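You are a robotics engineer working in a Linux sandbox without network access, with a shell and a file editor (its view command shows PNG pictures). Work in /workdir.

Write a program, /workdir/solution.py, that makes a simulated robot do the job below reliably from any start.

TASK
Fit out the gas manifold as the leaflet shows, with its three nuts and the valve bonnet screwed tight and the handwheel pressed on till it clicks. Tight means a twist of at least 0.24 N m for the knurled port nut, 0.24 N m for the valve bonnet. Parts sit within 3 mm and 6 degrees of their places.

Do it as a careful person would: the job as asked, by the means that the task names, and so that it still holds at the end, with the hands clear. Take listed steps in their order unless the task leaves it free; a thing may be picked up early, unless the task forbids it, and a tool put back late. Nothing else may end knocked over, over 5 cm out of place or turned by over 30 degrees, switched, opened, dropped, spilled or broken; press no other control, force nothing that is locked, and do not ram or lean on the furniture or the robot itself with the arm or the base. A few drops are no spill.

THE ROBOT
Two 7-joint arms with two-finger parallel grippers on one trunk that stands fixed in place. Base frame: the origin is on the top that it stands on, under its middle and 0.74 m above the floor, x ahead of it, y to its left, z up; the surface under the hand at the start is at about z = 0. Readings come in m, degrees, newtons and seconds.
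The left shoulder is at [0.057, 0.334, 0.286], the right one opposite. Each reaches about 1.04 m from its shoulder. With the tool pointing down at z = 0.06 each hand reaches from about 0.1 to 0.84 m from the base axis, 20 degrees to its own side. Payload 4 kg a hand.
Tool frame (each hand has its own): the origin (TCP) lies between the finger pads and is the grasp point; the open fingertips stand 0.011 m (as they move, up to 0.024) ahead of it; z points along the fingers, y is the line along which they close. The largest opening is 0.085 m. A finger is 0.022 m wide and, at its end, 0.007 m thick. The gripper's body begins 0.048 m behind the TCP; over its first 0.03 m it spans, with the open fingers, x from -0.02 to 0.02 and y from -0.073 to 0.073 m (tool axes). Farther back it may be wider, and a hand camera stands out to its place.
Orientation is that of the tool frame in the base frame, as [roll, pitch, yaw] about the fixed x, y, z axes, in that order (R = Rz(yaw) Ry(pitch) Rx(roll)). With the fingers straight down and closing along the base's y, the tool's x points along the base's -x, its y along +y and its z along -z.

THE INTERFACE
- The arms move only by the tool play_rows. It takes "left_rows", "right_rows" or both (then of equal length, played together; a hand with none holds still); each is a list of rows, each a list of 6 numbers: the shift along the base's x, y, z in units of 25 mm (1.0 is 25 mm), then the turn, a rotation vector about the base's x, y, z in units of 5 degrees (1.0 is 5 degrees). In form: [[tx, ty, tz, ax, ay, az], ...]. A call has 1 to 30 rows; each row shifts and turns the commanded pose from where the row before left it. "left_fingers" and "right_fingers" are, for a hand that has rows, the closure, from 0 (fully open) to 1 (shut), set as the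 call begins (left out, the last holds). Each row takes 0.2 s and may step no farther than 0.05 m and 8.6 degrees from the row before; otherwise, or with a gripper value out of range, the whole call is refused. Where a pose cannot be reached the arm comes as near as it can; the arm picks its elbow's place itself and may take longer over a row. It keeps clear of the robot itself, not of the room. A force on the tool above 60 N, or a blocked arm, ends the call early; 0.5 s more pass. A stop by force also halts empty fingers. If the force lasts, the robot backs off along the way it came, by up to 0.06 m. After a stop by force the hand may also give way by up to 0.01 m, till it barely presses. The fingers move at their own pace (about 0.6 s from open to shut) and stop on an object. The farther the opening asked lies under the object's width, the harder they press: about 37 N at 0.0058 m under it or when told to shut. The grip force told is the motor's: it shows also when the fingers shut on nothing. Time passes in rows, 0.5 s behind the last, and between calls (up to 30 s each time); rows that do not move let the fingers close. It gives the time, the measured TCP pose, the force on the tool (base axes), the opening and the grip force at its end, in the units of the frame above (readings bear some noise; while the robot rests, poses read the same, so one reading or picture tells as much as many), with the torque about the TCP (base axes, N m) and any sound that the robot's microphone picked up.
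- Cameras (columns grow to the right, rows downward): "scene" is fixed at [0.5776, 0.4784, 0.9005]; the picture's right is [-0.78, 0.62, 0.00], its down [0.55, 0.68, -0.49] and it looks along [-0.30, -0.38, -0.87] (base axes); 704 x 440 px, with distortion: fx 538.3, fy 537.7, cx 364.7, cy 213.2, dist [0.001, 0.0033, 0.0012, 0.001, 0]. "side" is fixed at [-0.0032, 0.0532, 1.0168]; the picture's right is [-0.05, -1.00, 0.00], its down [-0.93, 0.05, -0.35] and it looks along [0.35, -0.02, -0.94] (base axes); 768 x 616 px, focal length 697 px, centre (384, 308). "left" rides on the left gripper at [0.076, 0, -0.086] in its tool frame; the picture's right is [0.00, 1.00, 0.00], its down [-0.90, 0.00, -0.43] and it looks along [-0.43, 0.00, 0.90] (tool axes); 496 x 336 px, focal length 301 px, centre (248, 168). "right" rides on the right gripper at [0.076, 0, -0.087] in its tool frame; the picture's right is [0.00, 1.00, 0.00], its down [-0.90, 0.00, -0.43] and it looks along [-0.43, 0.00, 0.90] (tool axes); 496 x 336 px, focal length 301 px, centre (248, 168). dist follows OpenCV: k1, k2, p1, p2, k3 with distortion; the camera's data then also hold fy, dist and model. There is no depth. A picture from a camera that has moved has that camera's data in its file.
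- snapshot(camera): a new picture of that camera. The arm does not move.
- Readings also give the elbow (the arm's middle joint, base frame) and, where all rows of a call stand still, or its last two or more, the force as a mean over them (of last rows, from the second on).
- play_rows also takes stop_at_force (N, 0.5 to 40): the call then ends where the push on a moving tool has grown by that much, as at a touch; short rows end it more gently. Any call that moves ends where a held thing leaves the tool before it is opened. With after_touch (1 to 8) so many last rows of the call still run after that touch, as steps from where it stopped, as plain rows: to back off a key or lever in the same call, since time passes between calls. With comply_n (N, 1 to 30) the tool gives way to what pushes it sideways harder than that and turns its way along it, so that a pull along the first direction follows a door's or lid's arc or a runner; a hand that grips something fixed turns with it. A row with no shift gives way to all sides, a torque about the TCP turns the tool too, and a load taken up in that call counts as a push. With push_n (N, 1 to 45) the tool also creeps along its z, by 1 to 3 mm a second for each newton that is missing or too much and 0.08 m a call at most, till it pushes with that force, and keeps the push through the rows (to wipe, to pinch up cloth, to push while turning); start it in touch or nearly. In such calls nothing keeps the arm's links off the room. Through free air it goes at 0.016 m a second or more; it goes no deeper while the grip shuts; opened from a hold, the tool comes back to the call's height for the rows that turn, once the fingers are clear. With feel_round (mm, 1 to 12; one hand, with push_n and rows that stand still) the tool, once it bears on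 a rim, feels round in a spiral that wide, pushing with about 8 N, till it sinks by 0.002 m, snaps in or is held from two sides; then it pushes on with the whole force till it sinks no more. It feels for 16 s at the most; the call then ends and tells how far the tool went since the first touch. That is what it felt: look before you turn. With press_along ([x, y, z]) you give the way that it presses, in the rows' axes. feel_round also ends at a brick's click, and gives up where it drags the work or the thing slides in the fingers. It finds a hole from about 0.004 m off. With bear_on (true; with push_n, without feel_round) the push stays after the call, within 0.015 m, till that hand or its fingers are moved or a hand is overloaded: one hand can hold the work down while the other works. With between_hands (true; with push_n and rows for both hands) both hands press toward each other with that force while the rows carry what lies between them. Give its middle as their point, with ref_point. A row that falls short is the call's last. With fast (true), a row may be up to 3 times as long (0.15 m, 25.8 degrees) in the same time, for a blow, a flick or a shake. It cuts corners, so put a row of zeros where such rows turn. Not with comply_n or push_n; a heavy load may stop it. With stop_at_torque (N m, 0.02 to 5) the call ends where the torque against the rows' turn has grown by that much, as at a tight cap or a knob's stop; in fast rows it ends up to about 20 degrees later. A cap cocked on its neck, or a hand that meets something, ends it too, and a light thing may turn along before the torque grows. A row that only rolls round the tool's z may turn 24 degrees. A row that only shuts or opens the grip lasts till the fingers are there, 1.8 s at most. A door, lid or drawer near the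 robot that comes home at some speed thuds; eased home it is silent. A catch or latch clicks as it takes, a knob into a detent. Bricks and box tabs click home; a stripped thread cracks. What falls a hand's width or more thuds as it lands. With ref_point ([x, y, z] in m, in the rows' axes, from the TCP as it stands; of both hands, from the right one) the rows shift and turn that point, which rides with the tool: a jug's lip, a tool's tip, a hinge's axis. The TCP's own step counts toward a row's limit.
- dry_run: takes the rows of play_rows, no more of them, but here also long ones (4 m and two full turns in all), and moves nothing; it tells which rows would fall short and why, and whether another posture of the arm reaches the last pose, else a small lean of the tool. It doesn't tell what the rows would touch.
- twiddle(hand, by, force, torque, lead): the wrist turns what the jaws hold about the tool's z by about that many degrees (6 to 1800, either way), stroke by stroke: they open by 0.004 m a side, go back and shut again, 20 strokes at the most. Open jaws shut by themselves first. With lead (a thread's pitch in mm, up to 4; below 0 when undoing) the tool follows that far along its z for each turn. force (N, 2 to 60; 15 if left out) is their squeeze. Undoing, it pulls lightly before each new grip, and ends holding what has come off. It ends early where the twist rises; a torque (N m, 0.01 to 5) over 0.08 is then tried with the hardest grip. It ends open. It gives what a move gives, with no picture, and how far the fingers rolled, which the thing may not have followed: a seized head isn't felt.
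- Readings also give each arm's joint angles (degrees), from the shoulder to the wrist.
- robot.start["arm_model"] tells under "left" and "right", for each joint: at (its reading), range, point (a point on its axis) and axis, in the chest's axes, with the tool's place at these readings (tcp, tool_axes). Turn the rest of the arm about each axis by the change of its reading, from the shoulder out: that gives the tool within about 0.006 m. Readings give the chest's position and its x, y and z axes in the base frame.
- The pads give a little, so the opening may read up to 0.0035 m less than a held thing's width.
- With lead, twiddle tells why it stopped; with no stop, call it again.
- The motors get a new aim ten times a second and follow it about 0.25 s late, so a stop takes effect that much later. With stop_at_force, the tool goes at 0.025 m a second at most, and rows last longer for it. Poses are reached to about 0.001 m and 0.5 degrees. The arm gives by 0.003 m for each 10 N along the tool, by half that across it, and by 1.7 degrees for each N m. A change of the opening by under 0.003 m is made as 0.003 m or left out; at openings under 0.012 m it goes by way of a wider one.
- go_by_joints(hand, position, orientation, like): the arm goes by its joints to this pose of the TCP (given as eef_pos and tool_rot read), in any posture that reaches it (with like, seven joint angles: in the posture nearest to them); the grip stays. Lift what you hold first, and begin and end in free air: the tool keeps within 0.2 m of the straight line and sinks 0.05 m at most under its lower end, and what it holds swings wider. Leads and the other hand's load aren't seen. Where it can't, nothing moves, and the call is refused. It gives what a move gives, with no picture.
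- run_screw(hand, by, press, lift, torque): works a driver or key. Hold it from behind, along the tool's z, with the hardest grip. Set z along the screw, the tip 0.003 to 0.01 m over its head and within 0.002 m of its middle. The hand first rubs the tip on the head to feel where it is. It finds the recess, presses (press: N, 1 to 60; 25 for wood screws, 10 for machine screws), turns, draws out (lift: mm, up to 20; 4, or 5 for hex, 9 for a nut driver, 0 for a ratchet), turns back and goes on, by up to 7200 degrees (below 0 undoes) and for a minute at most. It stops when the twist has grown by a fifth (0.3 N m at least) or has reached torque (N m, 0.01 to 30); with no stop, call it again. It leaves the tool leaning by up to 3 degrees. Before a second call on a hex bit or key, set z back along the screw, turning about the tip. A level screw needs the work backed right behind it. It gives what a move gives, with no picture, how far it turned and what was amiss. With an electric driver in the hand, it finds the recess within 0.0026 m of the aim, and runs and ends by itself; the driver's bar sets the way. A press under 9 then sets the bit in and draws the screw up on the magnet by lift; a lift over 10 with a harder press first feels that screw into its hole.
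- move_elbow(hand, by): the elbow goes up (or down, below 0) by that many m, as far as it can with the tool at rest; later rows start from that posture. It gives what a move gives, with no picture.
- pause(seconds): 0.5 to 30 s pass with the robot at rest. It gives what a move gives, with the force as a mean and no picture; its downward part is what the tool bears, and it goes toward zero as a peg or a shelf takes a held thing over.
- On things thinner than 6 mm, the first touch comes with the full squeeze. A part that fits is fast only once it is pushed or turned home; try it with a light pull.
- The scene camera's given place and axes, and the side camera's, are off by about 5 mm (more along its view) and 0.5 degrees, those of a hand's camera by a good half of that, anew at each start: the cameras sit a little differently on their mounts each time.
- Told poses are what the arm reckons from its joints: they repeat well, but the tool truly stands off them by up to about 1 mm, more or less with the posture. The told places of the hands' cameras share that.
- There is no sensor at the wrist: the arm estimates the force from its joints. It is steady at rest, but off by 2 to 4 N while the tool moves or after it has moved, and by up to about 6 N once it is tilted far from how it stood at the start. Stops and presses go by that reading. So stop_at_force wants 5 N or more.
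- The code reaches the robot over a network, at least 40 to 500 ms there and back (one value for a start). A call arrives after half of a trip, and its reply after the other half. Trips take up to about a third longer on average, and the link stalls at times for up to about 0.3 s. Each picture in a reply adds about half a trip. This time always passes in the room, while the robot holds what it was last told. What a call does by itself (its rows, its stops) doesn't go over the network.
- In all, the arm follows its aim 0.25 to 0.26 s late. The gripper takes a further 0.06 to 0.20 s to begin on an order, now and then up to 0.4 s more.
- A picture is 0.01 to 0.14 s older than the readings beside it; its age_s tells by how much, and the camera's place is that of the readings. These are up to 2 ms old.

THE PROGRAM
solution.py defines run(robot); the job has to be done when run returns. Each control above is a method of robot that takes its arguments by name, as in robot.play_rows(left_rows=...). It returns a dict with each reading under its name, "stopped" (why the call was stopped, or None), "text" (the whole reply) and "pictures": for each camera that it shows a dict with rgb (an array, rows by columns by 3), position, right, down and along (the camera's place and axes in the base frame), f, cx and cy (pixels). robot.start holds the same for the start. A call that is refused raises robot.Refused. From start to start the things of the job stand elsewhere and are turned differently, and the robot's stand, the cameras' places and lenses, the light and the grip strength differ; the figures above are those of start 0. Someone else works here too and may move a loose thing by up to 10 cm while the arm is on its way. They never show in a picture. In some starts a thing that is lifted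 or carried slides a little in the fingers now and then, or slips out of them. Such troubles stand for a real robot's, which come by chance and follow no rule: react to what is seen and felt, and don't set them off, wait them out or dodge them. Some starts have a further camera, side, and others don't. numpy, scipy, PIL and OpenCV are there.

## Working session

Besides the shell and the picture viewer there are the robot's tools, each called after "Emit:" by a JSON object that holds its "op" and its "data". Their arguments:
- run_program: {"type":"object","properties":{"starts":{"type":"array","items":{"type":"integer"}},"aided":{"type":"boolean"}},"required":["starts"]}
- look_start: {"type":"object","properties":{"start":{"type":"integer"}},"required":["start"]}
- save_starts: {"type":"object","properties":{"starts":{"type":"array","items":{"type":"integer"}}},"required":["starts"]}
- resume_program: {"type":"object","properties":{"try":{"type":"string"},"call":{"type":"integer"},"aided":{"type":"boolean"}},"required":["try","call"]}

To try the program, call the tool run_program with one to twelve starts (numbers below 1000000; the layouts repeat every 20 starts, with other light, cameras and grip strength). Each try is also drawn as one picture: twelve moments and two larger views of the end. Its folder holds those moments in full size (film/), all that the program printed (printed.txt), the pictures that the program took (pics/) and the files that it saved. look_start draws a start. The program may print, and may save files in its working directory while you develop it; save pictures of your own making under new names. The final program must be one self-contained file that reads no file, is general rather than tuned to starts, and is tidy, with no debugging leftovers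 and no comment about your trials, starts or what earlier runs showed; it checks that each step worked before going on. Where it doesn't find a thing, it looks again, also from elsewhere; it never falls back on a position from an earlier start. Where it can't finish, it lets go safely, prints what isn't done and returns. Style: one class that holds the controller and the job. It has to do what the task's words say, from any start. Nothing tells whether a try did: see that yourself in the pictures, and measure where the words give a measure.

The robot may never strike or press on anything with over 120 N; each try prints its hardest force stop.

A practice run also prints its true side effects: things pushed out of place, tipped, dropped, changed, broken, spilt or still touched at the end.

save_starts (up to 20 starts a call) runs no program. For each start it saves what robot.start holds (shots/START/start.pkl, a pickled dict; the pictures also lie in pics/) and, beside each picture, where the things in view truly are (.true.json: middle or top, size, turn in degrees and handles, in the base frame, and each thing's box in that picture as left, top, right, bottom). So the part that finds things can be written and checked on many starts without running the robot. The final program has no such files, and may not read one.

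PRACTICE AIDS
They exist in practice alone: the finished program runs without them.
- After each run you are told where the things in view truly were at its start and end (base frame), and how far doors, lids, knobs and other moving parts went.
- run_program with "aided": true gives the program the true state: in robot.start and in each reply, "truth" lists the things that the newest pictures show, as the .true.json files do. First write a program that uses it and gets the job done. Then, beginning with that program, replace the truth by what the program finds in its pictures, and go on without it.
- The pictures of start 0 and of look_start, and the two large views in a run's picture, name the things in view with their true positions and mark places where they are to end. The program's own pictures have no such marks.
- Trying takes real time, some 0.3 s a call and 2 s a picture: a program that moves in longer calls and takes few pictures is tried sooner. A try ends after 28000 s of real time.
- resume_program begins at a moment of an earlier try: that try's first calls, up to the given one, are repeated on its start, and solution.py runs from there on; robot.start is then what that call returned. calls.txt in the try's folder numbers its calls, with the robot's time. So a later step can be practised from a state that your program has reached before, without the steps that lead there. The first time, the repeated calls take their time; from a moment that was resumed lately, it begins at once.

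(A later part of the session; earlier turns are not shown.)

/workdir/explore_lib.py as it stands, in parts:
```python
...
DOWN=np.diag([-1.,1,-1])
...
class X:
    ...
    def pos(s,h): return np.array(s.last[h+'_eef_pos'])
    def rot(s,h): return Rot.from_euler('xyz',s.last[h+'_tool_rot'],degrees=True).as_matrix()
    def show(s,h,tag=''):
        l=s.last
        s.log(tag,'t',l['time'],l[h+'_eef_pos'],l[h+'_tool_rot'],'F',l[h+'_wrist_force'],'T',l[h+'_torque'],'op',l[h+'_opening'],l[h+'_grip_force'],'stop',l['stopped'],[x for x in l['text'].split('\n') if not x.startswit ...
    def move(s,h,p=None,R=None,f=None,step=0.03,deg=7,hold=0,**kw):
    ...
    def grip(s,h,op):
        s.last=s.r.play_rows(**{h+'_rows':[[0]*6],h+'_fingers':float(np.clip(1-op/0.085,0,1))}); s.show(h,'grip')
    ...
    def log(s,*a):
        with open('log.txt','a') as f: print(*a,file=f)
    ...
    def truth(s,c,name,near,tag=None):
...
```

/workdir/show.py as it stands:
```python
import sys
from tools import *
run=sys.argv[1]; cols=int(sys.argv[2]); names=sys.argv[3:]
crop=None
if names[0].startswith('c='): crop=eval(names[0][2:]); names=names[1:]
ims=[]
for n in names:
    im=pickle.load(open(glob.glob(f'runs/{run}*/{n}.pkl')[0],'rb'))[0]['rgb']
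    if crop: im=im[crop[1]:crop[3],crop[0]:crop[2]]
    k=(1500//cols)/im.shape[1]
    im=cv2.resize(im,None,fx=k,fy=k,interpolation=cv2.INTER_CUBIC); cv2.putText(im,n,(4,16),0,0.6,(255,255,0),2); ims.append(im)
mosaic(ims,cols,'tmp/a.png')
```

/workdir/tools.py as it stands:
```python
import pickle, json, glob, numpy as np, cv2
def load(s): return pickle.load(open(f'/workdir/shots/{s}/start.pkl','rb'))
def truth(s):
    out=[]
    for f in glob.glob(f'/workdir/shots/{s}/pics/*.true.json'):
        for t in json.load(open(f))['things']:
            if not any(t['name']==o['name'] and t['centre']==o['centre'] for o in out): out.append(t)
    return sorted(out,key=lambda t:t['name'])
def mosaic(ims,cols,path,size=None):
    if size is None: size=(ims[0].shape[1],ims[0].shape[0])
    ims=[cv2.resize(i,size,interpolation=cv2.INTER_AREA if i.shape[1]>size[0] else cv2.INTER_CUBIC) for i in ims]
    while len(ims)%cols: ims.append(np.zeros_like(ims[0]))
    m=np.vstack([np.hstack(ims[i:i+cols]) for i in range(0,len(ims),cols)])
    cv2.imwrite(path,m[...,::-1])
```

View /workdir/tmp/a.png

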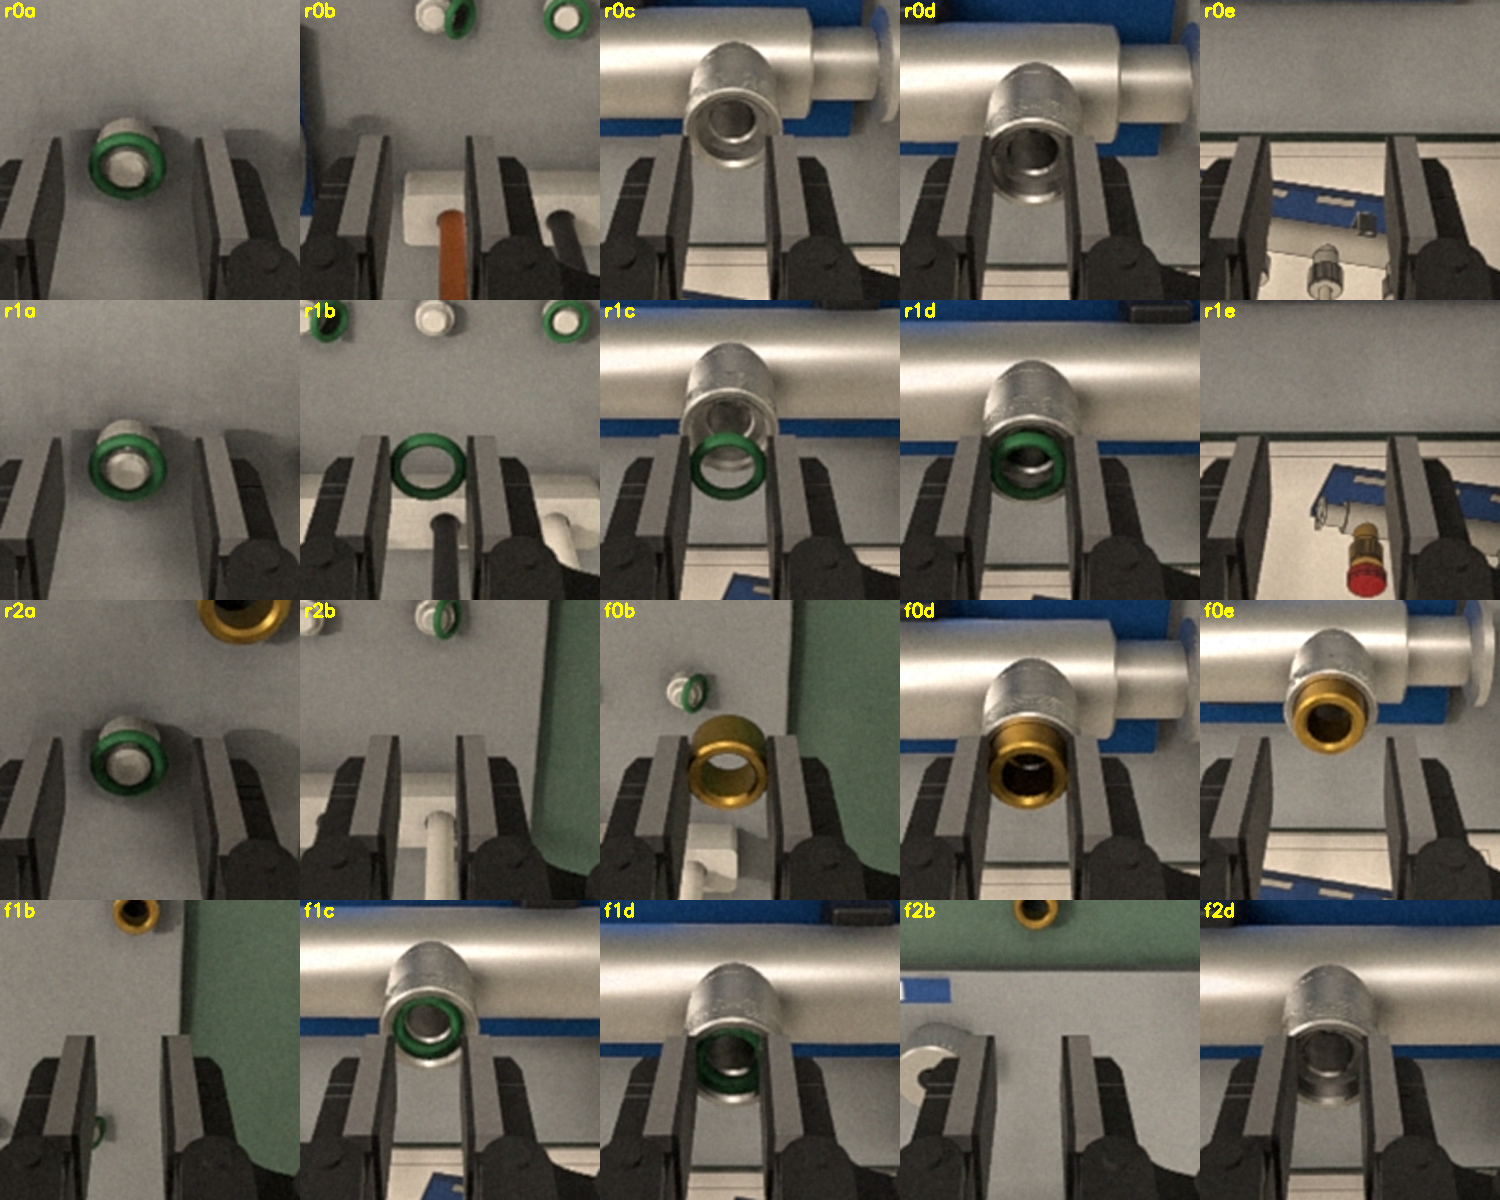

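```bash
cd /workdir; sed -e 's/stop None \[\]//' -e 's/T \[[^]]*\]//' -e 's/(left hand).*//' runs/004_start0/log.txt | sed -n '76,125p' | cut -c1-140; head -c 900 runs/004_start0/calls.txt
```

```text
move t 80.0 [0.3163, 0.3949, 0.1609] [-179.8, 0.0, -179.8] F [-1.4, 2.5, 0.1]  op 0.0195 17.6 
TRUTH f0b brass ferrule [0.316, 0.394, 0.137] [0.13, 0.144] 0 -87.0
move t 82.5 [0.4153, 0.1498, 0.1597] [179.9, 0.0, 180.0] F [0.2, 1.6, 0.4]  op 0.0195 17.6 
move t 83.2 [0.4152, 0.1502, 0.137] [179.9, 0.1, 179.9] F [0.2, 3.1, 0.2]  op 0.0195 17.2 
move t 84.0 [0.4151, 0.1506, 0.1387] [-180.0, 0.1, 180.0] F [-0.3, 2.8, -0.1]  op 0.0195 17.5 
move t 84.8 [0.4148, 0.1502, 0.1382] [-180.0, 0.1, 179.9] F [-0.5, 4.2, -0.9]  op 0.0195 17.1 
TRUTH f0c brass ferrule [0.414, 0.15, 0.114] [0.107, 0.121] 1 -87.0
move t 87.5 [0.4157, 0.15, 0.1235] [-180.0, 0.1, 179.9] F [-0.7, 3.3, 1.5]  op 0.0195 17.9 stop stopped in row 10 
TRUTH f0d brass ferrule [0.415, 0.15, 0.099] [0.092, 0.106] 0 -87.0
move t 88.3 [0.4158, 0.1502, 0.1246] [179.9, -0.5, -179.9] F [0.9, 5.1, 0.6]  op 0.0195 17.6 
grip t 89.3 [0.415, 0.1492, 0.1245] [179.9, -0.5, -179.9] F [-1.4, 3.2, 0.1]  op 0.0281 0.0 
move t 90.0 [0.4153, 0.1507, 0.1483] [-179.7, 0.0, -179.9] F [0.6, 1.4, -1.5]  op 0.0281 0.2 
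TRUTH f0e brass ferrule [0.415, 0.15, 0.099] [0.092, 0.106] 0 -86.0
move t 90.8 [0.4147, 0.1507, 0.16] [179.8, 0.2, -179.9] F [-0.4, 1.5, -1.2]  op 0.0281 0.1 
move t 93.6 [0.2342, 0.3979, 0.1598] [-179.6, 0.0, 180.0] F [-0.7, 1.7, 0.0]  op 0.0359 0.1 
move t 94.9 [0.2362, 0.3985, 0.1143] [-179.9, -0.2, -180.0] F [-0.1, 1.3, 1.5]  op 0.0359 0.1 stop None ['left hand out of reach, approached
move t 95.6 [0.2363, 0.3985, 0.1124] [179.9, -0.4, 180.0] F [-0.1, 1.5, 1.3]  op 0.0359 0.0 stop None ['left hand out of reach, approached a
move t 96.4 [0.2372, 0.3988, 0.11] [179.9, -0.5, 180.0] F [-0.2, 2.3, 1.2]  op 0.0359 0.0 stop None ['left hand out of reach, approached as 
move t 97.1 [0.2378, 0.399, 0.1066] [-179.7, -0.8, -180.0] F [0.6, 1.8, 0.6]  op 0.0359 0.1 stop None ['left hand out of reach, approached a
move t 97.9 [0.2386, 0.3997, 0.1038] [-179.7, -0.8, -180.0] F [-0.1, 1.8, -0.3]  op 0.0359 0.2 stop None ['left hand out of reach, approache
move t 98.6 [0.2402, 0.3999, 0.1013] [-179.8, -0.8, -180.0] F [-0.1, 3.2, -0.3]  op 0.0359 0.1 stop None ['left hand out of reach, approache
grip t 99.6 [0.2401, 0.3999, 0.1012] [-179.5, -1.0, 179.9] F [0.1, 2.4, -0.8]  op 0.016 0.0 
move t 100.5 [0.2327, 0.3979, 0.1599] [179.8, 0.1, -180.0] F [-1.3, 1.6, -1.7]  op 0.016 0.2 
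TRUTH f1b brass ferrule [0.234, 0.398, 0.017] [0.01, 0.024] 0 16.0
move t 103.9 [0.4156, 0.0703, 0.1597] [179.9, -0.1, -180.0] F [-0.6, 0.8, -2.1]  op 0.016 0.1 
move t 104.6 [0.4143, 0.0703, 0.1374] [179.9, -0.1, -180.0] F [0.0, 3.1, 0.9]  op 0.016 0.0 
move t 105.4 [0.4161, 0.0699, 0.1384] [180.0, 0.0, -180.0] F [0.1, 2.6, 0.0]  op 0.016 0.1 
move t 106.1 [0.415, 0.0706, 0.1381] [180.0, 0.0, -180.0] F [0.8, 2.0, 0.0]  op 0.016 0.1 
TRUTH f1c brass ferrule [0.415, 0.15, 0.099] [0.092, 0.106] 0 -86.0
move t 109.0 [0.4148, 0.0689, 0.1227] [180.0, -0.1, -180.0] F [-0.9, 1.5, 1.2]  op 0.016 0.1 stop stopped in row 10 
TRUTH f1d brass ferrule [0.415, 0.15, 0.099] [0.092, 0.106] 0 -86.0
move t 109.8 [0.415, 0.0695, 0.1239] [180.0, -0.1, -180.0] F [-0.8, 1.5, 0.1]  op 0.016 0.1 
grip t 110.8 [0.415, 0.0696, 0.1239] [-179.8, 0.2, -180.0] F [-0.7, 1.5, 0.0]  op 0.0281 0.1 
move t 111.5 [0.4148, 0.0697, 0.149] [-179.9, 0.0, -180.0] F [0.1, 2.5, 0.6]  op 0.0281 0.1 
TRUTH f1e brass ferrule [0.415, 0.15, 0.099] [0.092, 0.106] 0 -86.0
move t 112.3 [0.4145, 0.0695, 0.1588] [-179.9, 0.0, -180.0] F [0.1, 1.6, -0.3]  op 0.0281 0.0 
move t 114.7 [0.173, 0.1471, 0.1595] [-180.0, 0.3, -180.0] F [-1.4, 2.2, -0.3]  op 0.0359 0.1 
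move t 117.5 [0.1723, 0.1438, 0.0581] [179.8, -0.7, -180.0] F [-0.3, 2.2, 0.6]  op 0.0359 0.1 
move t 118.2 [0.1723, 0.144, 0.0582] [179.8, -0.6, -180.0] F [-0.3, 2.3, 0.5]  op 0.0359 0.1 stop None ['left hand out of reach, approached 
move t 119.1 [0.1736, 0.1441, 0.0579] [179.4, -0.2, -180.0] F [-0.8, 2.7, -0.3]  op 0.0359 0.1 
move t 119.9 [0.1733, 0.1441, 0.0578] [179.4, -0.3, -180.0] F [-0.7, 2.7, -0.4]  op 0.0359 0.1 stop None ['left hand out of reach, approache
move t 120.8 [0.1734, 0.1431, 0.0514] [179.4, -0.3, -180.0] F [-1.6, 1.3, 0.4]  op 0.0359 0.1 stop None ['left hand out of reach, approached
move t 121.8 [0.174, 0.1425, 0.0464] [179.4, -0.3, -180.0] F [-1.0, 0.7, 1.4]  op 0.0359 0.1 stop None ['left hand out of reach, approached 
grip t 122.7 [0.174, 0.1427, 0.0455] [179.4, -0.3, -180.0] F [-0.8, 0.6, 1.3]  op 0.016 0.1 
move t 124.1 [0.1718, 0.1459, 0.16] [179.9, 0.0, 180.0] F [-0.8, 1.3, -2.0]  op 0.016 0.1 
TRUTH f2b brass ferrule [0.172, 0.146, 0.007] [0.0, 0.014] 0 53.0
move t 126.7 [0.4156, -0.0105, 0.1599] [179.7, -0.3, 179.9] F [-0.4, 1.7, 1.0]  op 0.016 0.1 
move t 127.4 [0.4146, -0.0098, 0.1383] [180.0, 0.3, 180.0] F [-0.2, 2.2, 0.9]  op 0.016 0.1 
move t 128.2 [0.4153, -0.0102, 0.1384] [-179.6, -0.1, 180.0] F [-1.5, 1.6, 1.0]  op 0.016 0.1 
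move t 128.9 [0.4148, -0.0097, 0.1374] [180.0, 0.2, 179.9] F [-0.8, 1.1, -0.1]  op 0.016 0.1 
1 4.8 s play_rows
2 6.3 s play_rows
3 7.7 s play_rows
4 8.4 s play_rows
5 9.2 s play_rows
6 10.5 s play_rows
7 11.2 s play_rows
8 12.0 s play_rows
9 12.1 s snapshot
10 13.2 s play_rows
11 14.6 s play_rows
12 15.7 s play_rows
13 15.8 s snapshot
14 17.3 s play_rows
15 18.1 s play_rows
16 18.8 s play_rows
17 18.9 s snapshot
18 21.5 s play_rows
19 21.5 s snapshot
20 22.3 s play_rows
21 23.2 s play_rows
22 24.4 s play_rows
23 24.4 s snapshot
24 26.4 s play_rows
25 27.9 s play_rows
26 28.6 s play_rows
27 29.4 s play_rows
28 30.7 s play_rows
29 31.5 s play_rows
30 32.2 s play_rows
31 32.2 s snapshot
32 33.4 s play_rows
33 34.8 s play_rows
34 36.0 s play_rows
35 36.0 s snapshot
36 38.4 s play_rows
37 39.1 s play_rows
38 39.9 s play_rows
39 39.9 s snapshot
40 42.6 s play_rows
41 42.8 s snapshot
42 43.5 s play_rows
43 44.5 s play_rows
44 45.6 s play_rows
45 45.7 s snapshot
46 48.4 s play_rows
47 4
```

```bash
cd /workdir; cat explore_lib.py > solution.py; cat >> solution.py <<'EOF'
def run(robot):
    x=X(robot); h='left'
    x.move('right',[0.35,-0.35,0.25],DOWN)
    x.move(h,[0.36,0.26,0.15],DOWN)
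    def series(tag,rows,n=10,**kw):
        P=[];A=[]
        for i in range(n):
            s=1 if i%2==0 else -1
            x.last=robot.play_rows(left_rows=[[v*s for v in r] for r in rows],**kw)
            P.append(x.pos(h)-(np.sum(rows,0)[:3]*0.025 if s>0 else 0)); A.append(Rot.from_matrix(x.rot(h)@DOWN.T).as_rotvec(degrees=True))
        P=(np.array(P)-[0.36,0.26,0.15])*1000
        x.log('NOISE',tag,'mean',P.mean(0).round(2),'sd',P.std(0).round(2),'ang',np.std(A,0).round(2),'x',P[:,0].round(1))
    Z=[0]*6
    series('0.01mm',[[0.0004,0,0,0,0,0]])
    series('0.1mm',[[0.004,0,0,0,0,0]])
    series('0.5mm',[[0.02,0,0,0,0,0]])
    series('2mm',[[0.08,0,0,0,0,0]])
    series('2mm+3z',[[0.08,0,0,0,0,0],Z,Z,Z])
    series('10x1mm z',[[0,0,0.04,0,0,0]]*10)
    series('10x1mm z force',[[0,0,0.04,0,0,0]]*10,stop_at_force=10)
    series('zero',[Z])
    x.log(robot.dry_run(left_rows=[[-5,4,-4,0,0,0],[0,0,-0.4,0,0,0]]))
    x.log(robot.dry_run(left_rows=[[0,0,0,0,0,-18],[0,0,0,0,0,-18]])['text'])
    x.log(robot.dry_run(left_rows=[[0,0,0,0,0,18],[0,0,0,0,0,18]])['text'])
    x.log(robot.dry_run(right_rows=[[0,0,0,0,0,18],[0,0,0,0,0,18]])['text'])
    ports=[np.array([0.415,y,0.098]) for y in (0.15,0.07,-0.01,-0.09)]
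    def carry(h,name,F,dz,op0,op,P,zhov,zend,tag,force=6,rel=True):
        F=np.array(F)
        x.move(h,[x.pos(h)[0],x.pos(h)[1],0.2],DOWN)
        x.move(h,[F[0],F[1],0.2],DOWN,f=1-op0/0.085)
        x.move(h,F+[0,0,dz+0.03],DOWN)
        x.move(h,F+[0,0,dz],DOWN,step=0.008)
        x.grip(h,op)
        x.move(h,[F[0],F[1],0.2],DOWN)
        x.truth(h,name,x.pos(h),tag+'b')
        x.move(h,[P[0],P[1],0.2],DOWN)
        x.move(h,[P[0],P[1],zhov],DOWN)
        x.truth(h,name,x.pos(h),tag+'c')
        x.move(h,[P[0],P[1],zend],DOWN,step=0.003,stop_at_force=force)
        x.truth(h,name,x.pos(h),tag+'d')
        if rel:
            x.grip(h,op0)
            x.move(h,x.pos(h)+[0,0,0.03],DOWN)
            x.truth(h,name,P,tag+'e')
    carry(h,'ring',(0.36,0.26,0.021),0.0215,0.032,0.015,ports[0],0.135,0.1238,'r')
    carry(h,'ferr',(0.317,0.395,0.017),0.023,0.032,0.015,ports[0],0.138,0.123,'f')
    carry(h,'copper',(0.46,0.268,0.049),0.045,0.032,0.0,ports[0],0.204,0.14,'t')
    x.move(h,[0.36,0.36,0.22],DOWN)
    h='right'
    carry(h,'nut',(0.25,0.097,0.022),0.016,0.052,0.028,ports[0],0.198,0.11,'n',rel=False)
    for i in range(3):
        x.last=robot.twiddle(hand=h,by=720,force=20,torque=0.35,lead=1.5); x.show(h,'twiddle')
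        x.truth(h,'nut',ports[0],f'tw{i}')
    x.move(h,x.pos(h)+[0,0,0.08],DOWN)
    P=ports[3]
    carry(h,'poppet',(0.331,-0.313,0.024),0.029,0.03,0.006,P,0.148,0.12,'p')
    carry(h,'bonnet',(0.465,-0.257,0.031),0.008,0.052,0.028,P,0.15,0.11,'b',rel=False)
    for i in range(3):
        x.last=robot.twiddle(hand=h,by=720,force=20,torque=0.35,lead=1.5); x.show(h,'twiddle')
        x.truth(h,'bonnet',P,f'tb{i}')
    carry(h,'handwheel',(0.378,-0.325,0.019),0.016,0.058,0.03,P,0.17,0.12,'w',force=25)
EOF
```

```text
(no output)
```

Emit:
{"op": "run_program", "data": {"starts": [0], "aided": true}}

```text
start 0: the program ran to its end; ended at 492 s after 199 calls; force stops 0; side effects: none; picture: runs/005_start0/film.png
truly, at the start (base frame, m): seal ring middle [0.36, 0.37, 0.021], turned -90.0 degrees; brass ferrule middle [0.234, 0.398, 0.017], turned 16.0 degrees; copper inlet pipe middle [0.46, 0.268, 0.049], turned -90.0 degrees; seal ring middle [0.36, 0.315, 0.021], turned -90.0 degrees; brass ferrule middle [0.317, 0.395, 0.017], turned -88.0 degrees; ceramic probe tube middle [0.46, 0.372, 0.049], turned -90.0 degrees; seal ring middle [0.36, 0.26, 0.021], turned -90.0 degrees; brass ferrule middle [0.172, 0.146, 0.007], turned 53.0 degrees; blanking rod middle [0.46, 0.32, 0.049], turned -90.0 degrees; valve poppet middle [0.331, -0.313, 0.024], turned -156.0 degrees; knurled port nut middle [0.186, -0.267, 0.017], turned -131.0 degrees; knurled port nut middle [0.25, 0.097, 0.022], turned 75.0 degrees; knurled port nut middle [0.281, -0.332, 0.022], turned -139.0 degrees; valve bonnet middle [0.465, -0.257, 0.031], turned -144.0 degrees; valve handwheel middle [0.378, -0.325, 0.019], turned 12.0 degrees; gas manifold middle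 [0.415, 0.03, 0.054], turned -90.0 degrees
truly, at the end (base frame, m): seal ring middle [0.36, 0.37, 0.021], turned -90.0 degrees; brass ferrule middle [0.234, 0.398, 0.017], turned 16.0 degrees; copper inlet pipe middle [0.415, 0.15, 0.111], turned -90.0 degrees; seal ring middle [0.36, 0.315, 0.021], turned -90.0 degrees; brass ferrule middle [0.415, 0.15, 0.103], turned -87.0 degrees; ceramic probe tube middle [0.46, 0.372, 0.049], turned -90.0 degrees; seal ring middle [0.415, 0.15, 0.094], turned -90.0 degrees; brass ferrule middle [0.172, 0.146, 0.007], turned 53.0 degrees; blanking rod middle [0.46, 0.32, 0.049], turned -90.0 degrees; valve poppet middle [0.415, -0.09, 0.095], turned -157.0 degrees; knurled port nut middle [0.186, -0.267, 0.017], turned -131.0 degrees; knurled port nut middle [0.415, 0.15, 0.102], turned 55.0 degrees; knurled port nut middle [0.281, -0.332, 0.022], turned -139.0 degrees; valve bonnet middle [0.415, -0.09, 0.11], turned -164.0 degrees; valve handwheel middle [0.415, -0.09, 0.128], turned 12.0 degrees; gas manifold middle [0.415, 0.03, 0.054], turned -90.0 degrees
```

```bash
cd /workdir; L=runs/005_start0/log.txt; grep NOISE $L; grep -v -e NOISE -e '^move.*stop None \[\]' $L | sed -e 's/stop None \[\]//' -e 's/(.... *hand): the force on the tool.*//' | grep -v -e '^left_' -e '^right_' -e '^chest' | cut -c1-700; python3 show.py 005 5 c=150,100,350,320 rb re fb fe tb tc td te nb nc nd tw2 pb pd pe bb bd tb2 wb we
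```

```text
NOISE 0.01mm mean [-0.3 -0.4  0.4] sd [0.01 0.   0.  ] ang [0. 0. 0.] x [-0.3 -0.3 -0.3 -0.3 -0.3 -0.3 -0.3 -0.3 -0.3 -0.3]
NOISE 0.1mm mean [-0.35 -0.4   0.4 ] sd [0.05 0.   0.  ] ang [0. 0. 0.] x [-0.4 -0.3 -0.4 -0.3 -0.4 -0.3 -0.4 -0.3 -0.4 -0.3]
NOISE 0.5mm mean [-0.04  0.31  0.6 ] sd [0.24 0.03 0.  ] ang [0. 0. 0.] x [-0.2  0.2 -0.3  0.2 -0.3  0.2 -0.3  0.2 -0.3  0.2]
NOISE 2mm mean [0.3  0.07 0.44] sd [0.32 0.32 0.2 ] ang [0. 0. 0.] x [ 0.8  0.1  0.2 -0.2  0.4 -0.2  0.4  0.5  0.3  0.7]
NOISE 2mm+3z mean [0.37 0.03 0.03] sd [0.34 0.08 0.13] ang [0. 0. 0.] x [-0.1  0.6  0.1  0.6  0.1  0.7  0.   0.8  0.1  0.8]
NOISE 10x1mm z mean [ 0.06 -0.02  0.17] sd [0.25 0.19 0.15] ang [0.   0.   0.03] x [ 0.2 -0.4 -0.2  0.3  0.   0.4 -0.1  0.2 -0.1  0.3]
NOISE 10x1mm z force mean [0.06 0.02 0.15] sd [0.28 0.26 0.27] ang [0. 0. 0.] x [-0.2  0.5  0.   0.3  0.2 -0.2  0.1  0.2 -0.5  0.2]
NOISE zero mean [ 0.19 -0.2   0.49] sd [0.03 0.   0.03] ang [0. 0. 0.] x [0.1 0.2 0.2 0.2 0.2 0.2 0.2 0.2 0.2 0.2]
{'stopped': None, 'text': 'left hand would fall short: row 1, 2 (row 1: joint 4 at its end (1 is at the shoulder); short by 0.055 m and 0.0 degrees; no clear posture reaches the last pose from here; it does with the tool turned by [-11.0, 11.0, 0.0] degrees about the base axes)', 'left hand would fall short': 'row 1, 2 (row 1: joint 4 at its end (1 is at the shoulder); short by 0.055 m and 0.0 degrees; no clear posture reaches the last pose from here; it does with the tool turned by [-11.0, 11.0, 0.0] degrees about the base axes)', 'truth': [{'name': 'seal ring', 'centre': [0.36, 0.37, 0.021], 'size': [0.02, 0.02, 0.004], 'yaw': -90.0, 'tilt': 0, 'foot_top_z': [0.019, 0.023]}, {'name': 'bras
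left hand would fall short: row 2 (row 2: joint 6, 7 at its end (1 is at the shoulder); short by 0.002 m and 80.0 degrees; another posture of the arm reaches the last pose)
every row is in reach
right hand would fall short: row 1, 2 (row 1: joint 6, 7 at its end (1 is at the shoulder); short by 0.002 m and 8.0 degrees; another posture of the arm reaches the last pose)
grip t 114.6 [0.3605, 0.2606, 0.043] [-179.8, 0.2, 180.0] F [-1.4, 1.3, 0.0] T [-0.22, -0.09, 0.16] op 0.0195 23.7 
TRUTH rb seal ring [0.36, 0.259, 0.178] [0.176, 0.18] 0 -90.0
TRUTH rc seal ring [0.414, 0.15, 0.113] [0.111, 0.115] 0 -90.0
TRUTH rd seal ring [0.415, 0.149, 0.102] [0.1, 0.103] 0 -90.0
grip t 121.8 [0.4152, 0.1498, 0.1238] [-179.9, 0.1, -179.9] F [-1.0, 1.7, -0.2] T [-0.1, -0.08, 0.19] op 0.0324 0.0 
TRUTH re seal ring [0.415, 0.15, 0.094] [0.092, 0.096] 0 -91.0
grip t 130.8 [0.3177, 0.3953, 0.0398] [-179.9, -0.1, 179.9] F [-1.1, 1.7, -0.2] T [-0.17, -0.14, 0.33] op 0.0195 21.2 
TRUTH fb brass ferrule [0.317, 0.396, 0.178] [0.171, 0.186] 0 -87.0
TRUTH fc brass ferrule [0.414, 0.15, 0.116] [0.109, 0.123] 0 -87.0
move t 138.2 [0.4155, 0.1506, 0.1254] [-179.7, 0.0, -179.7] F [0.7, 2.0, 2.4] T [-0.29, -0.05, 0.21] op 0.0195 21.5 stop stopped in row 6 
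TRUTH fd brass ferrule [0.415, 0.15, 0.103] [0.096, 0.11] 0 -87.0
grip t 139.3 [0.4155, 0.1506, 0.1253] [-179.6, 0.0, -179.7] F [0.5, 2.1, 1.8] T [-0.32, -0.04, 0.22] op 0.032 0.1 
TRUTH fe brass ferrule [0.415, 0.15, 0.103] [0.096, 0.11] 0 -87.0
grip t 146.2 [0.4595, 0.2683, 0.0943] [-180.0, 0.0, -179.9] F [-1.1, 1.4, -0.4] T [-0.06, -0.08, 0.18] op 0.0121 36.5 
TRUTH tb copper inlet pipe [0.461, 0.268, 0.155] [0.116, 0.194] 0 -90.0
TRUTH tc copper inlet pipe [0.416, 0.149, 0.159] [0.12, 0.198] 0 -90.0
move t 154.3 [0.4146, 0.1502, 0.1561] [-179.9, -0.1, -179.8] F [-0.5, 3.8, 0.1] T [-0.28, 0.1, 0.27] op 0.0121 36.3 stop stopped in row 19 
TRUTH td copper inlet pipe [0.415, 0.15, 0.111] [0.072, 0.15] 0 -90.0
grip t 155.3 [0.4145, 0.1501, 0.1561] [-179.9, -0.1, -179.8] F [-0.3, 2.6, -0.4] T [-0.37, 0.02, 0.22] op 0.0316 0.0 
TRUTH te copper inlet pipe [0.415, 0.15, 0.111] [0.072, 0.15] 0 -90.0
grip t 167.8 [0.2501, 0.0967, 0.0388] [179.9, 0.2, 180.0] F [-0.8, -0.8, 1.7] T [-0.05, -0.1, 0.07] op 0.0359 36.0 
TRUTH nb knurled port nut [0.25, 0.097, 0.183] [0.171, 0.195] 0 75.0
TRUTH nc knurled port nut [0.414, 0.15, 0.182] [0.17, 0.195] 0 75.0
move t 178.2 [0.4152, 0.1495, 0.1226] [179.9, -0.1, -180.0] F [-1.0, 0.3, 2.4] T [-0.06, -0.3, 0.02] op 0.0359 36.0 stop stopped in row 27 (right hand): the force on the tool changed by as much as was asked; the commanded pose now lies on the row's line, as far along as the tool got ["stopped in row 27 (right hand): the force on the tool changed by as much as was asked; the commanded pose now lies on the row's line, as far along as the tool got"]
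TRUTH nd knurled port nut [0.415, 0.15, 0.106] [0.094, 0.118] 0 75.0
twiddle t 228.3 [0.4145, 0.1498, 0.1199] [179.4, 0.1, -0.4] F [-1.4, -0.4, 0.3] T [-0.05, -0.27, 0.09] op 0.0538 0.0 stop None ['fingers rolled: 720.0', 'strokes: 5']
TRUTH tw0 knurled port nut [0.415, 0.15, 0.103] [0.091, 0.115] 0 75.0
twiddle t 269.6 [0.4156, 0.1501, 0.1187] [179.9, -0.1, 38.9] F [-0.7, 0.3, 0.2] T [-0.05, -0.1, 0.01] op 0.0538 0.0 stop the twist at the wrist rose to the torque asked for ['fingers rolled: 374.0', 'strokes: 5', 'stopped: the twist at the wrist rose to the torque asked for']
TRUTH tw1 knurled port nut [0.415, 0.15, 0.102] [0.09, 0.114] 0 61.0
twiddle t 321.8 [0.4164, 0.1507, 0.1193] [179.9, -0.3, 43.8] F [-0.9, -0.1, 0.8] T [-0.01, -0.21, -0.02] op 0.0538 0.0 stop the twist at the wrist rose to the torque asked for ['fingers rolled: 351.0', 'strokes: 6', 'stopped: the twist at the wrist rose to the torque asked for']
TRUTH tw2 knurled port nut [0.415, 0.15, 0.102] [0.09, 0.114] 0 55.0
grip t 334.8 [0.3309, -0.313, 0.0533] [-179.9, 0.1, 179.8] F [-0.5, 0.8, 0.9] T [-0.27, -0.18, 0.05] op 0.014 24.7 
TRUTH pb valve poppet [0.331, -0.313, 0.17] [0.156, 0.184] 0 -156.0
TRUTH pc valve poppet [0.415, -0.09, 0.118] [0.105, 0.132] 0 -156.0
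move t 342.2 [0.415, -0.0905, 0.1251] [-179.9, -0.2, 179.8] F [0.2, -0.3, 2.0] T [0.01, 0.03, 0.09] op 0.014 25.0 stop stopped in row 10 (right hand): the force on the tool changed by as much as was asked; the commanded pose now lies on the row's line, as far along as the tool got ["stopped in row 10 (right hand): the force on the tool changed by as much as was asked; the commanded pose now lies on the row's line, as far along as the tool got"]
TRUTH pd valve poppet [0.415, -0.09, 0.096] [0.082, 0.109] 0 -156.0
grip t 343.5 [0.4149, -0.0906, 0.1251] [-179.9, -0.2, 179.8] F [0.0, -0.3, 1.5] T [-0.03, 0.02, 0.08] op 0.0296 0.1 
TRUTH pe valve poppet [0.415, -0.09, 0.096] [0.082, 0.109] 0 -156.0
grip t 351.5 [0.4653, -0.2565, 0.0395] [-179.8, -0.1, -180.0] F [-0.7, -1.3, 0.7] T [0.3, -0.26, 0.07] op 0.0355 36.7 
TRUTH bb valve bonnet [0.465, -0.257, 0.192] [0.17, 0.213] 0 -144.0
TRUTH bc valve bonnet [0.415, -0.09, 0.142] [0.121, 0.163] 0 -144.0
move t 358.8 [0.4154, -0.0903, 0.1233] [-180.0, -0.1, 179.9] F [0.0, -1.7, 1.9] T [0.1, -0.11, 0.07] op 0.0355 36.6 stop stopped in row 11 (right hand): the force on the tool changed by as much as was asked; the commanded pose now lies on the row's line, as far along as the tool got ["stopped in row 11 (right hand): the force on the tool changed by as much as was asked; the commanded pose now lies on the row's line, as far along as the tool got"]
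TRUTH bd valve bonnet [0.415, -0.09, 0.115] [0.094, 0.136] 0 -144.0
twiddle t 408.6 [0.4145, -0.0901, 0.1199] [179.9, 0.2, -0.7] F [-0.8, -0.5, 0.4] T [-0.05, 0.0, -0.07] op 0.0538 0.0 stop None ['fingers rolled: 720.0', 'strokes: 5']
TRUTH tb0 valve bonnet [0.415, -0.09, 0.112] [0.091, 0.133] 0 -144.0
twiddle t 458.5 [0.4152, -0.0905, 0.1188] [179.8, 0.3, -25.6] F [-0.3, -0.3, -0.1] T [0.02, -0.02, 0.07] op 0.0538 0.1 stop the twist at the wrist rose to the torque asked for ['fingers rolled: 373.0', 'strokes: 6', 'stopped: the twist at the wrist rose to the torque asked for']
TRUTH tb1 valve bonnet [0.415, -0.09, 0.11] [0.089, 0.131] 0 -164.0
twiddle t 470.3 [0.4153, -0.0906, 0.1188] [179.9, 0.2, -26.9] F [-1.3, -1.4, 1.0] T [0.21, -0.27, 0.02] op 0.0538 0.0 stop the twist at the wrist rose to the torque asked for ['fingers rolled: 1.0', 'strokes: 2', 'stopped: the twist at the wrist rose to the torque asked for']
TRUTH tb2 valve bonnet [0.415, -0.09, 0.11] [0.089, 0.131] 0 -164.0
grip t 481.7 [0.3781, -0.3248, 0.0359] [-179.6, 0.1, 180.0] F [-0.8, -0.9, 0.8] T [0.3, -0.08, 0.11] op 0.0413 36.7 
TRUTH wb valve handwheel [0.377, -0.324, 0.183] [0.173, 0.193] 2 12.0
TRUTH wc valve handwheel [0.415, -0.091, 0.153] [0.144, 0.163] 1 12.0
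move t 490.1 [0.4155, -0.0904, 0.1444] [-180.0, 0.0, -179.6] F [-1.6, 0.0, 0.7] T [-0.05, -0.32, 0.05] op 0.0413 36.6 stop stopped in row 14 (right hand): the force on the tool changed by as much as was asked; the commanded pose now lies on the row's line, as far along as the tool got ['heard: snap', "stopped in row 14 (right hand): the force on the tool changed by as much as was asked; the commanded pose now lies on the row's line, as far along as the tool got"]
TRUTH wd valve handwheel [0.415, -0.09, 0.128] [0.119, 0.137] 0 12.0
grip t 491.3 [0.4155, -0.0904, 0.1444] [-180.0, 0.0, -179.6] F [-2.2, -0.1, 0.3] T [-0.05, -0.34, 0.07] op 0.0585 0.2 
TRUTH we valve handwheel [0.415, -0.09, 0.128] [0.119, 0.137] 0 12.0
```

View /workdir/tmp/a.png

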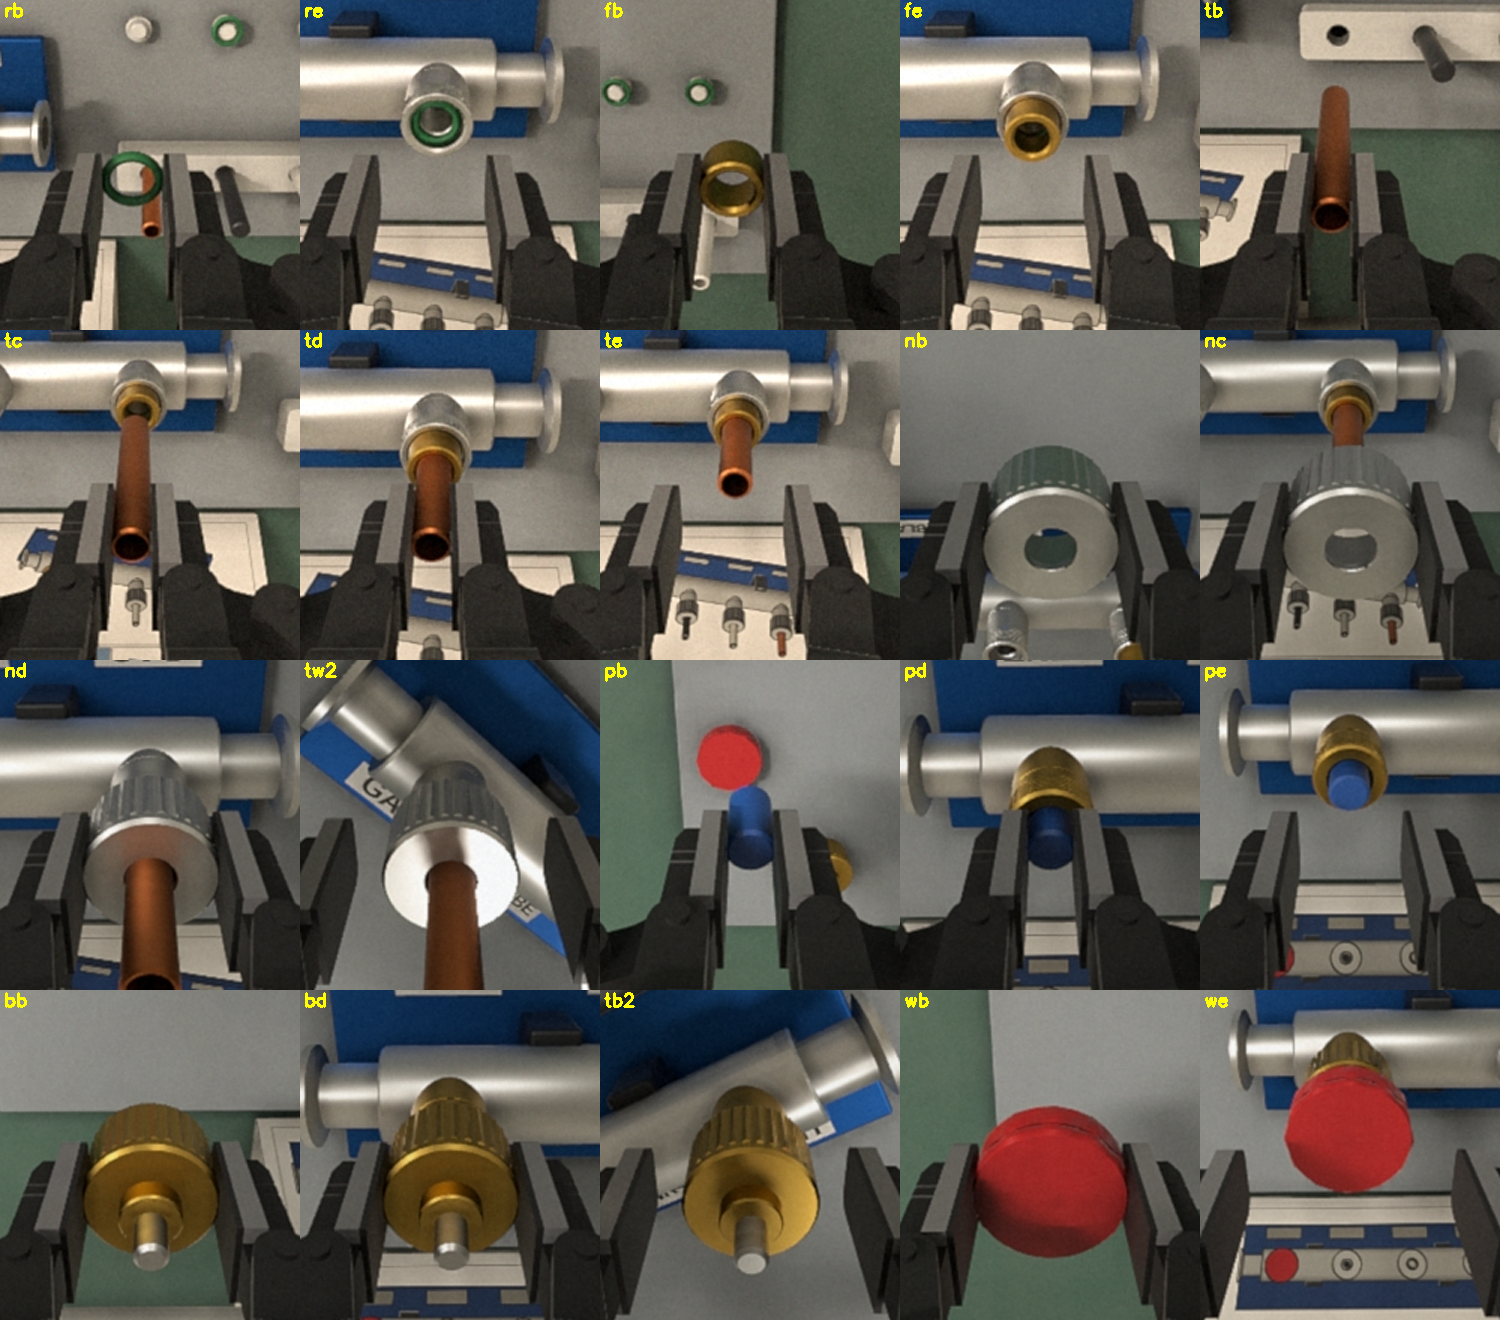

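```bash
cd /workdir; grep -n twiddle runs/005_start0/calls.txt; cat explore_lib.py > solution.py; cat >> solution.py <<'EOF'
def run(robot):
    x=X(robot); h='right'
    P=np.array([0.415,0.15,0.098])
    x.last=robot.twiddle(hand=h,by=345,force=20,lead=1.5); x.show(h,'twiddle')
    x.truth(h,'nut',P,'a')
    x.last=robot.play_rows(right_rows=[[0,0,0,0,0,1.5]]*8); x.show(h,'back')
    x.grip(h,0.0)
    for i in range(36):
        x.last=robot.play_rows(right_rows=[[0,0,0,0,0,-0.4]]); l=x.last
        t=[t for t in l.get('truth',[]) if 'nut' in t['name'] and t['centre'][2]>0.09]
        x.log(i,l['right_tool_rot'],l['right_torque'],l['right_wrist_force'],[(a['yaw'],a['centre'][2]) for a in t],l.get('heard'),l['stopped'])
    x.grip(h,0.055)
    x.truth(h,'nut',P,'b')
EOF
python3 - <<'EOF'
from tools import *
mosaic([load(s)['pictures']['scene']['rgb'] for s in (14,7,6,10)],2,'tmp/b.png')
EOF
```

```text
145:145 228.3 s twiddle
147:147 269.6 s twiddle
149:149 321.8 s twiddle
179:179 408.6 s twiddle
181:181 458.5 s twiddle
183:183 470.3 s twiddle
```

View /workdir/tmp/b.png

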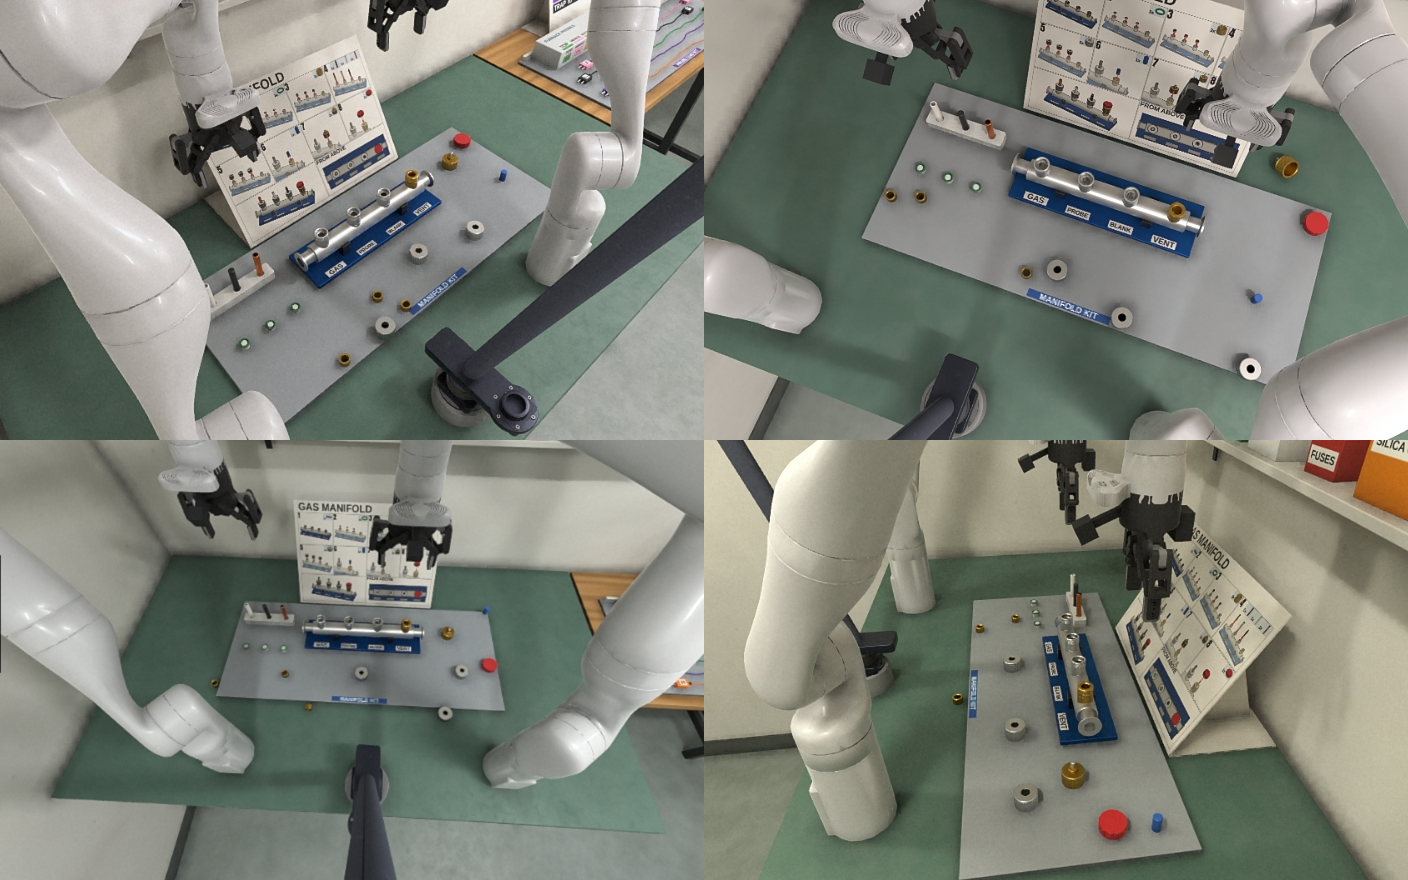

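```bash
cd /workdir; python3 - <<'EOF'
from tools import *
def ray(p,u,v): return p['along']+p['right']*(u-p['cx'])/p['f']+p['down']*(v-p['cy'])/p['f']
def hit(p,u,v,val=0,ax=2):
    d=ray(p,u,v); return (p['position']+d*(val-p['position'][ax])/d[ax]).round(3)
p=load(6)['pictures']['scene']; print(p['dist'])
for n,u,v,z in [('back-left corner',170,115,0),('front-left',52,357,0),('back-right',568,133,0),('front right',664,392,0),('mat FL',217,256,.01),('mat FR',504,270,.01),('mat BL',244,161,.01),('mat BR',489,169,.01),('leaf foot L',299,162,0),('leaf foot R',431,168,0)]: print(n,hit(p,u,v,z))
p=load(7)['pictures']['scene']
for n,u,v,z in [('mat FL',158,238,.01),('mat BL',229,84,.01),('mat BR',628,212,.01),('leaf L',320,107,0),('leaf R',542,177,0),('wall',0,115,0),('wall',74,0,0),('brk',245,354,.1),('brk',275,366,.1)]: print(7,n,hit(p,u,v,z))
# side views: project test points
for s,c in [(1,'side'),(9,'side')]:
    p=load(s)['pictures'][c]; im=p['rgb'].copy()
    def pr(P):
        d=np.array(P)-p['position']; z=d@p['along']; return (int(p['cx']+p['f']*(d@p['right'])/z),int(p['cy']+p['f']*(d@p['down'])/z))
    def ln(a,b,c=(255,0,255)): cv2.line(im,pr(a),pr(b),c,1)
    ym=0.03 if s==1 else -0.02
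    for z in (0,0.05,0.1,0.15): ln((-0.1,0,z),(0.1,0,z))
    for x in (-0.05,0,0.05,0.1): ln((x,0,0),(x,0,0.15))
    ln((0.54,ym-0.2,0),(0.74,ym-0.2,0.265)); ln((0.54,ym-0.2,0),(0.54,ym+0.2,0))
    ln((0.62,-0.3,0.44),(0.62,0.5,0.44)); ln((0.76,-0.3,0.0),(0.76,0.7,0.0))
    for x in (0.014,0.106): ln((x,-0.33,0),(x,-0.33,0.3))
    cv2.imwrite(f'tmp/s{s}.png',im[...,::-1])
cv2.imwrite('tmp/a.png',np.hstack([cv2.imread(f'tmp/s{s}.png') for s in (1,9)]))
EOF
```

```text
[0.001  0.0033 0.0012 0.001  0.    ]
back-left corner [0.759 0.751 0.   ]
front-left [-0.046  0.741  0.   ]
back-right [ 0.734 -0.672  0.   ]
front right [-0.055 -0.665  0.   ]
mat FL [0.219 0.42  0.01 ]
mat FR [ 0.214 -0.354  0.01 ]
mat BL [0.551 0.425 0.01 ]
mat BR [ 0.553 -0.367  0.01 ]
leaf foot L [0.563 0.249 0.   ]
leaf foot R [ 0.557 -0.184  0.   ]
7 mat FL [0.194 0.265 0.01 ]
7 mat BL [0.516 0.267 0.01 ]
7 mat BR [ 0.523 -0.511  0.01 ]
7 leaf L [0.534 0.088 0.   ]
7 leaf R [ 0.54  -0.349  0.   ]
7 wall [0.313 0.656 0.   ]
7 wall [0.589 0.641 0.   ]
7 brk [0.061 0.023 0.1  ]
7 brk [ 0.06  -0.027  0.1  ]
```

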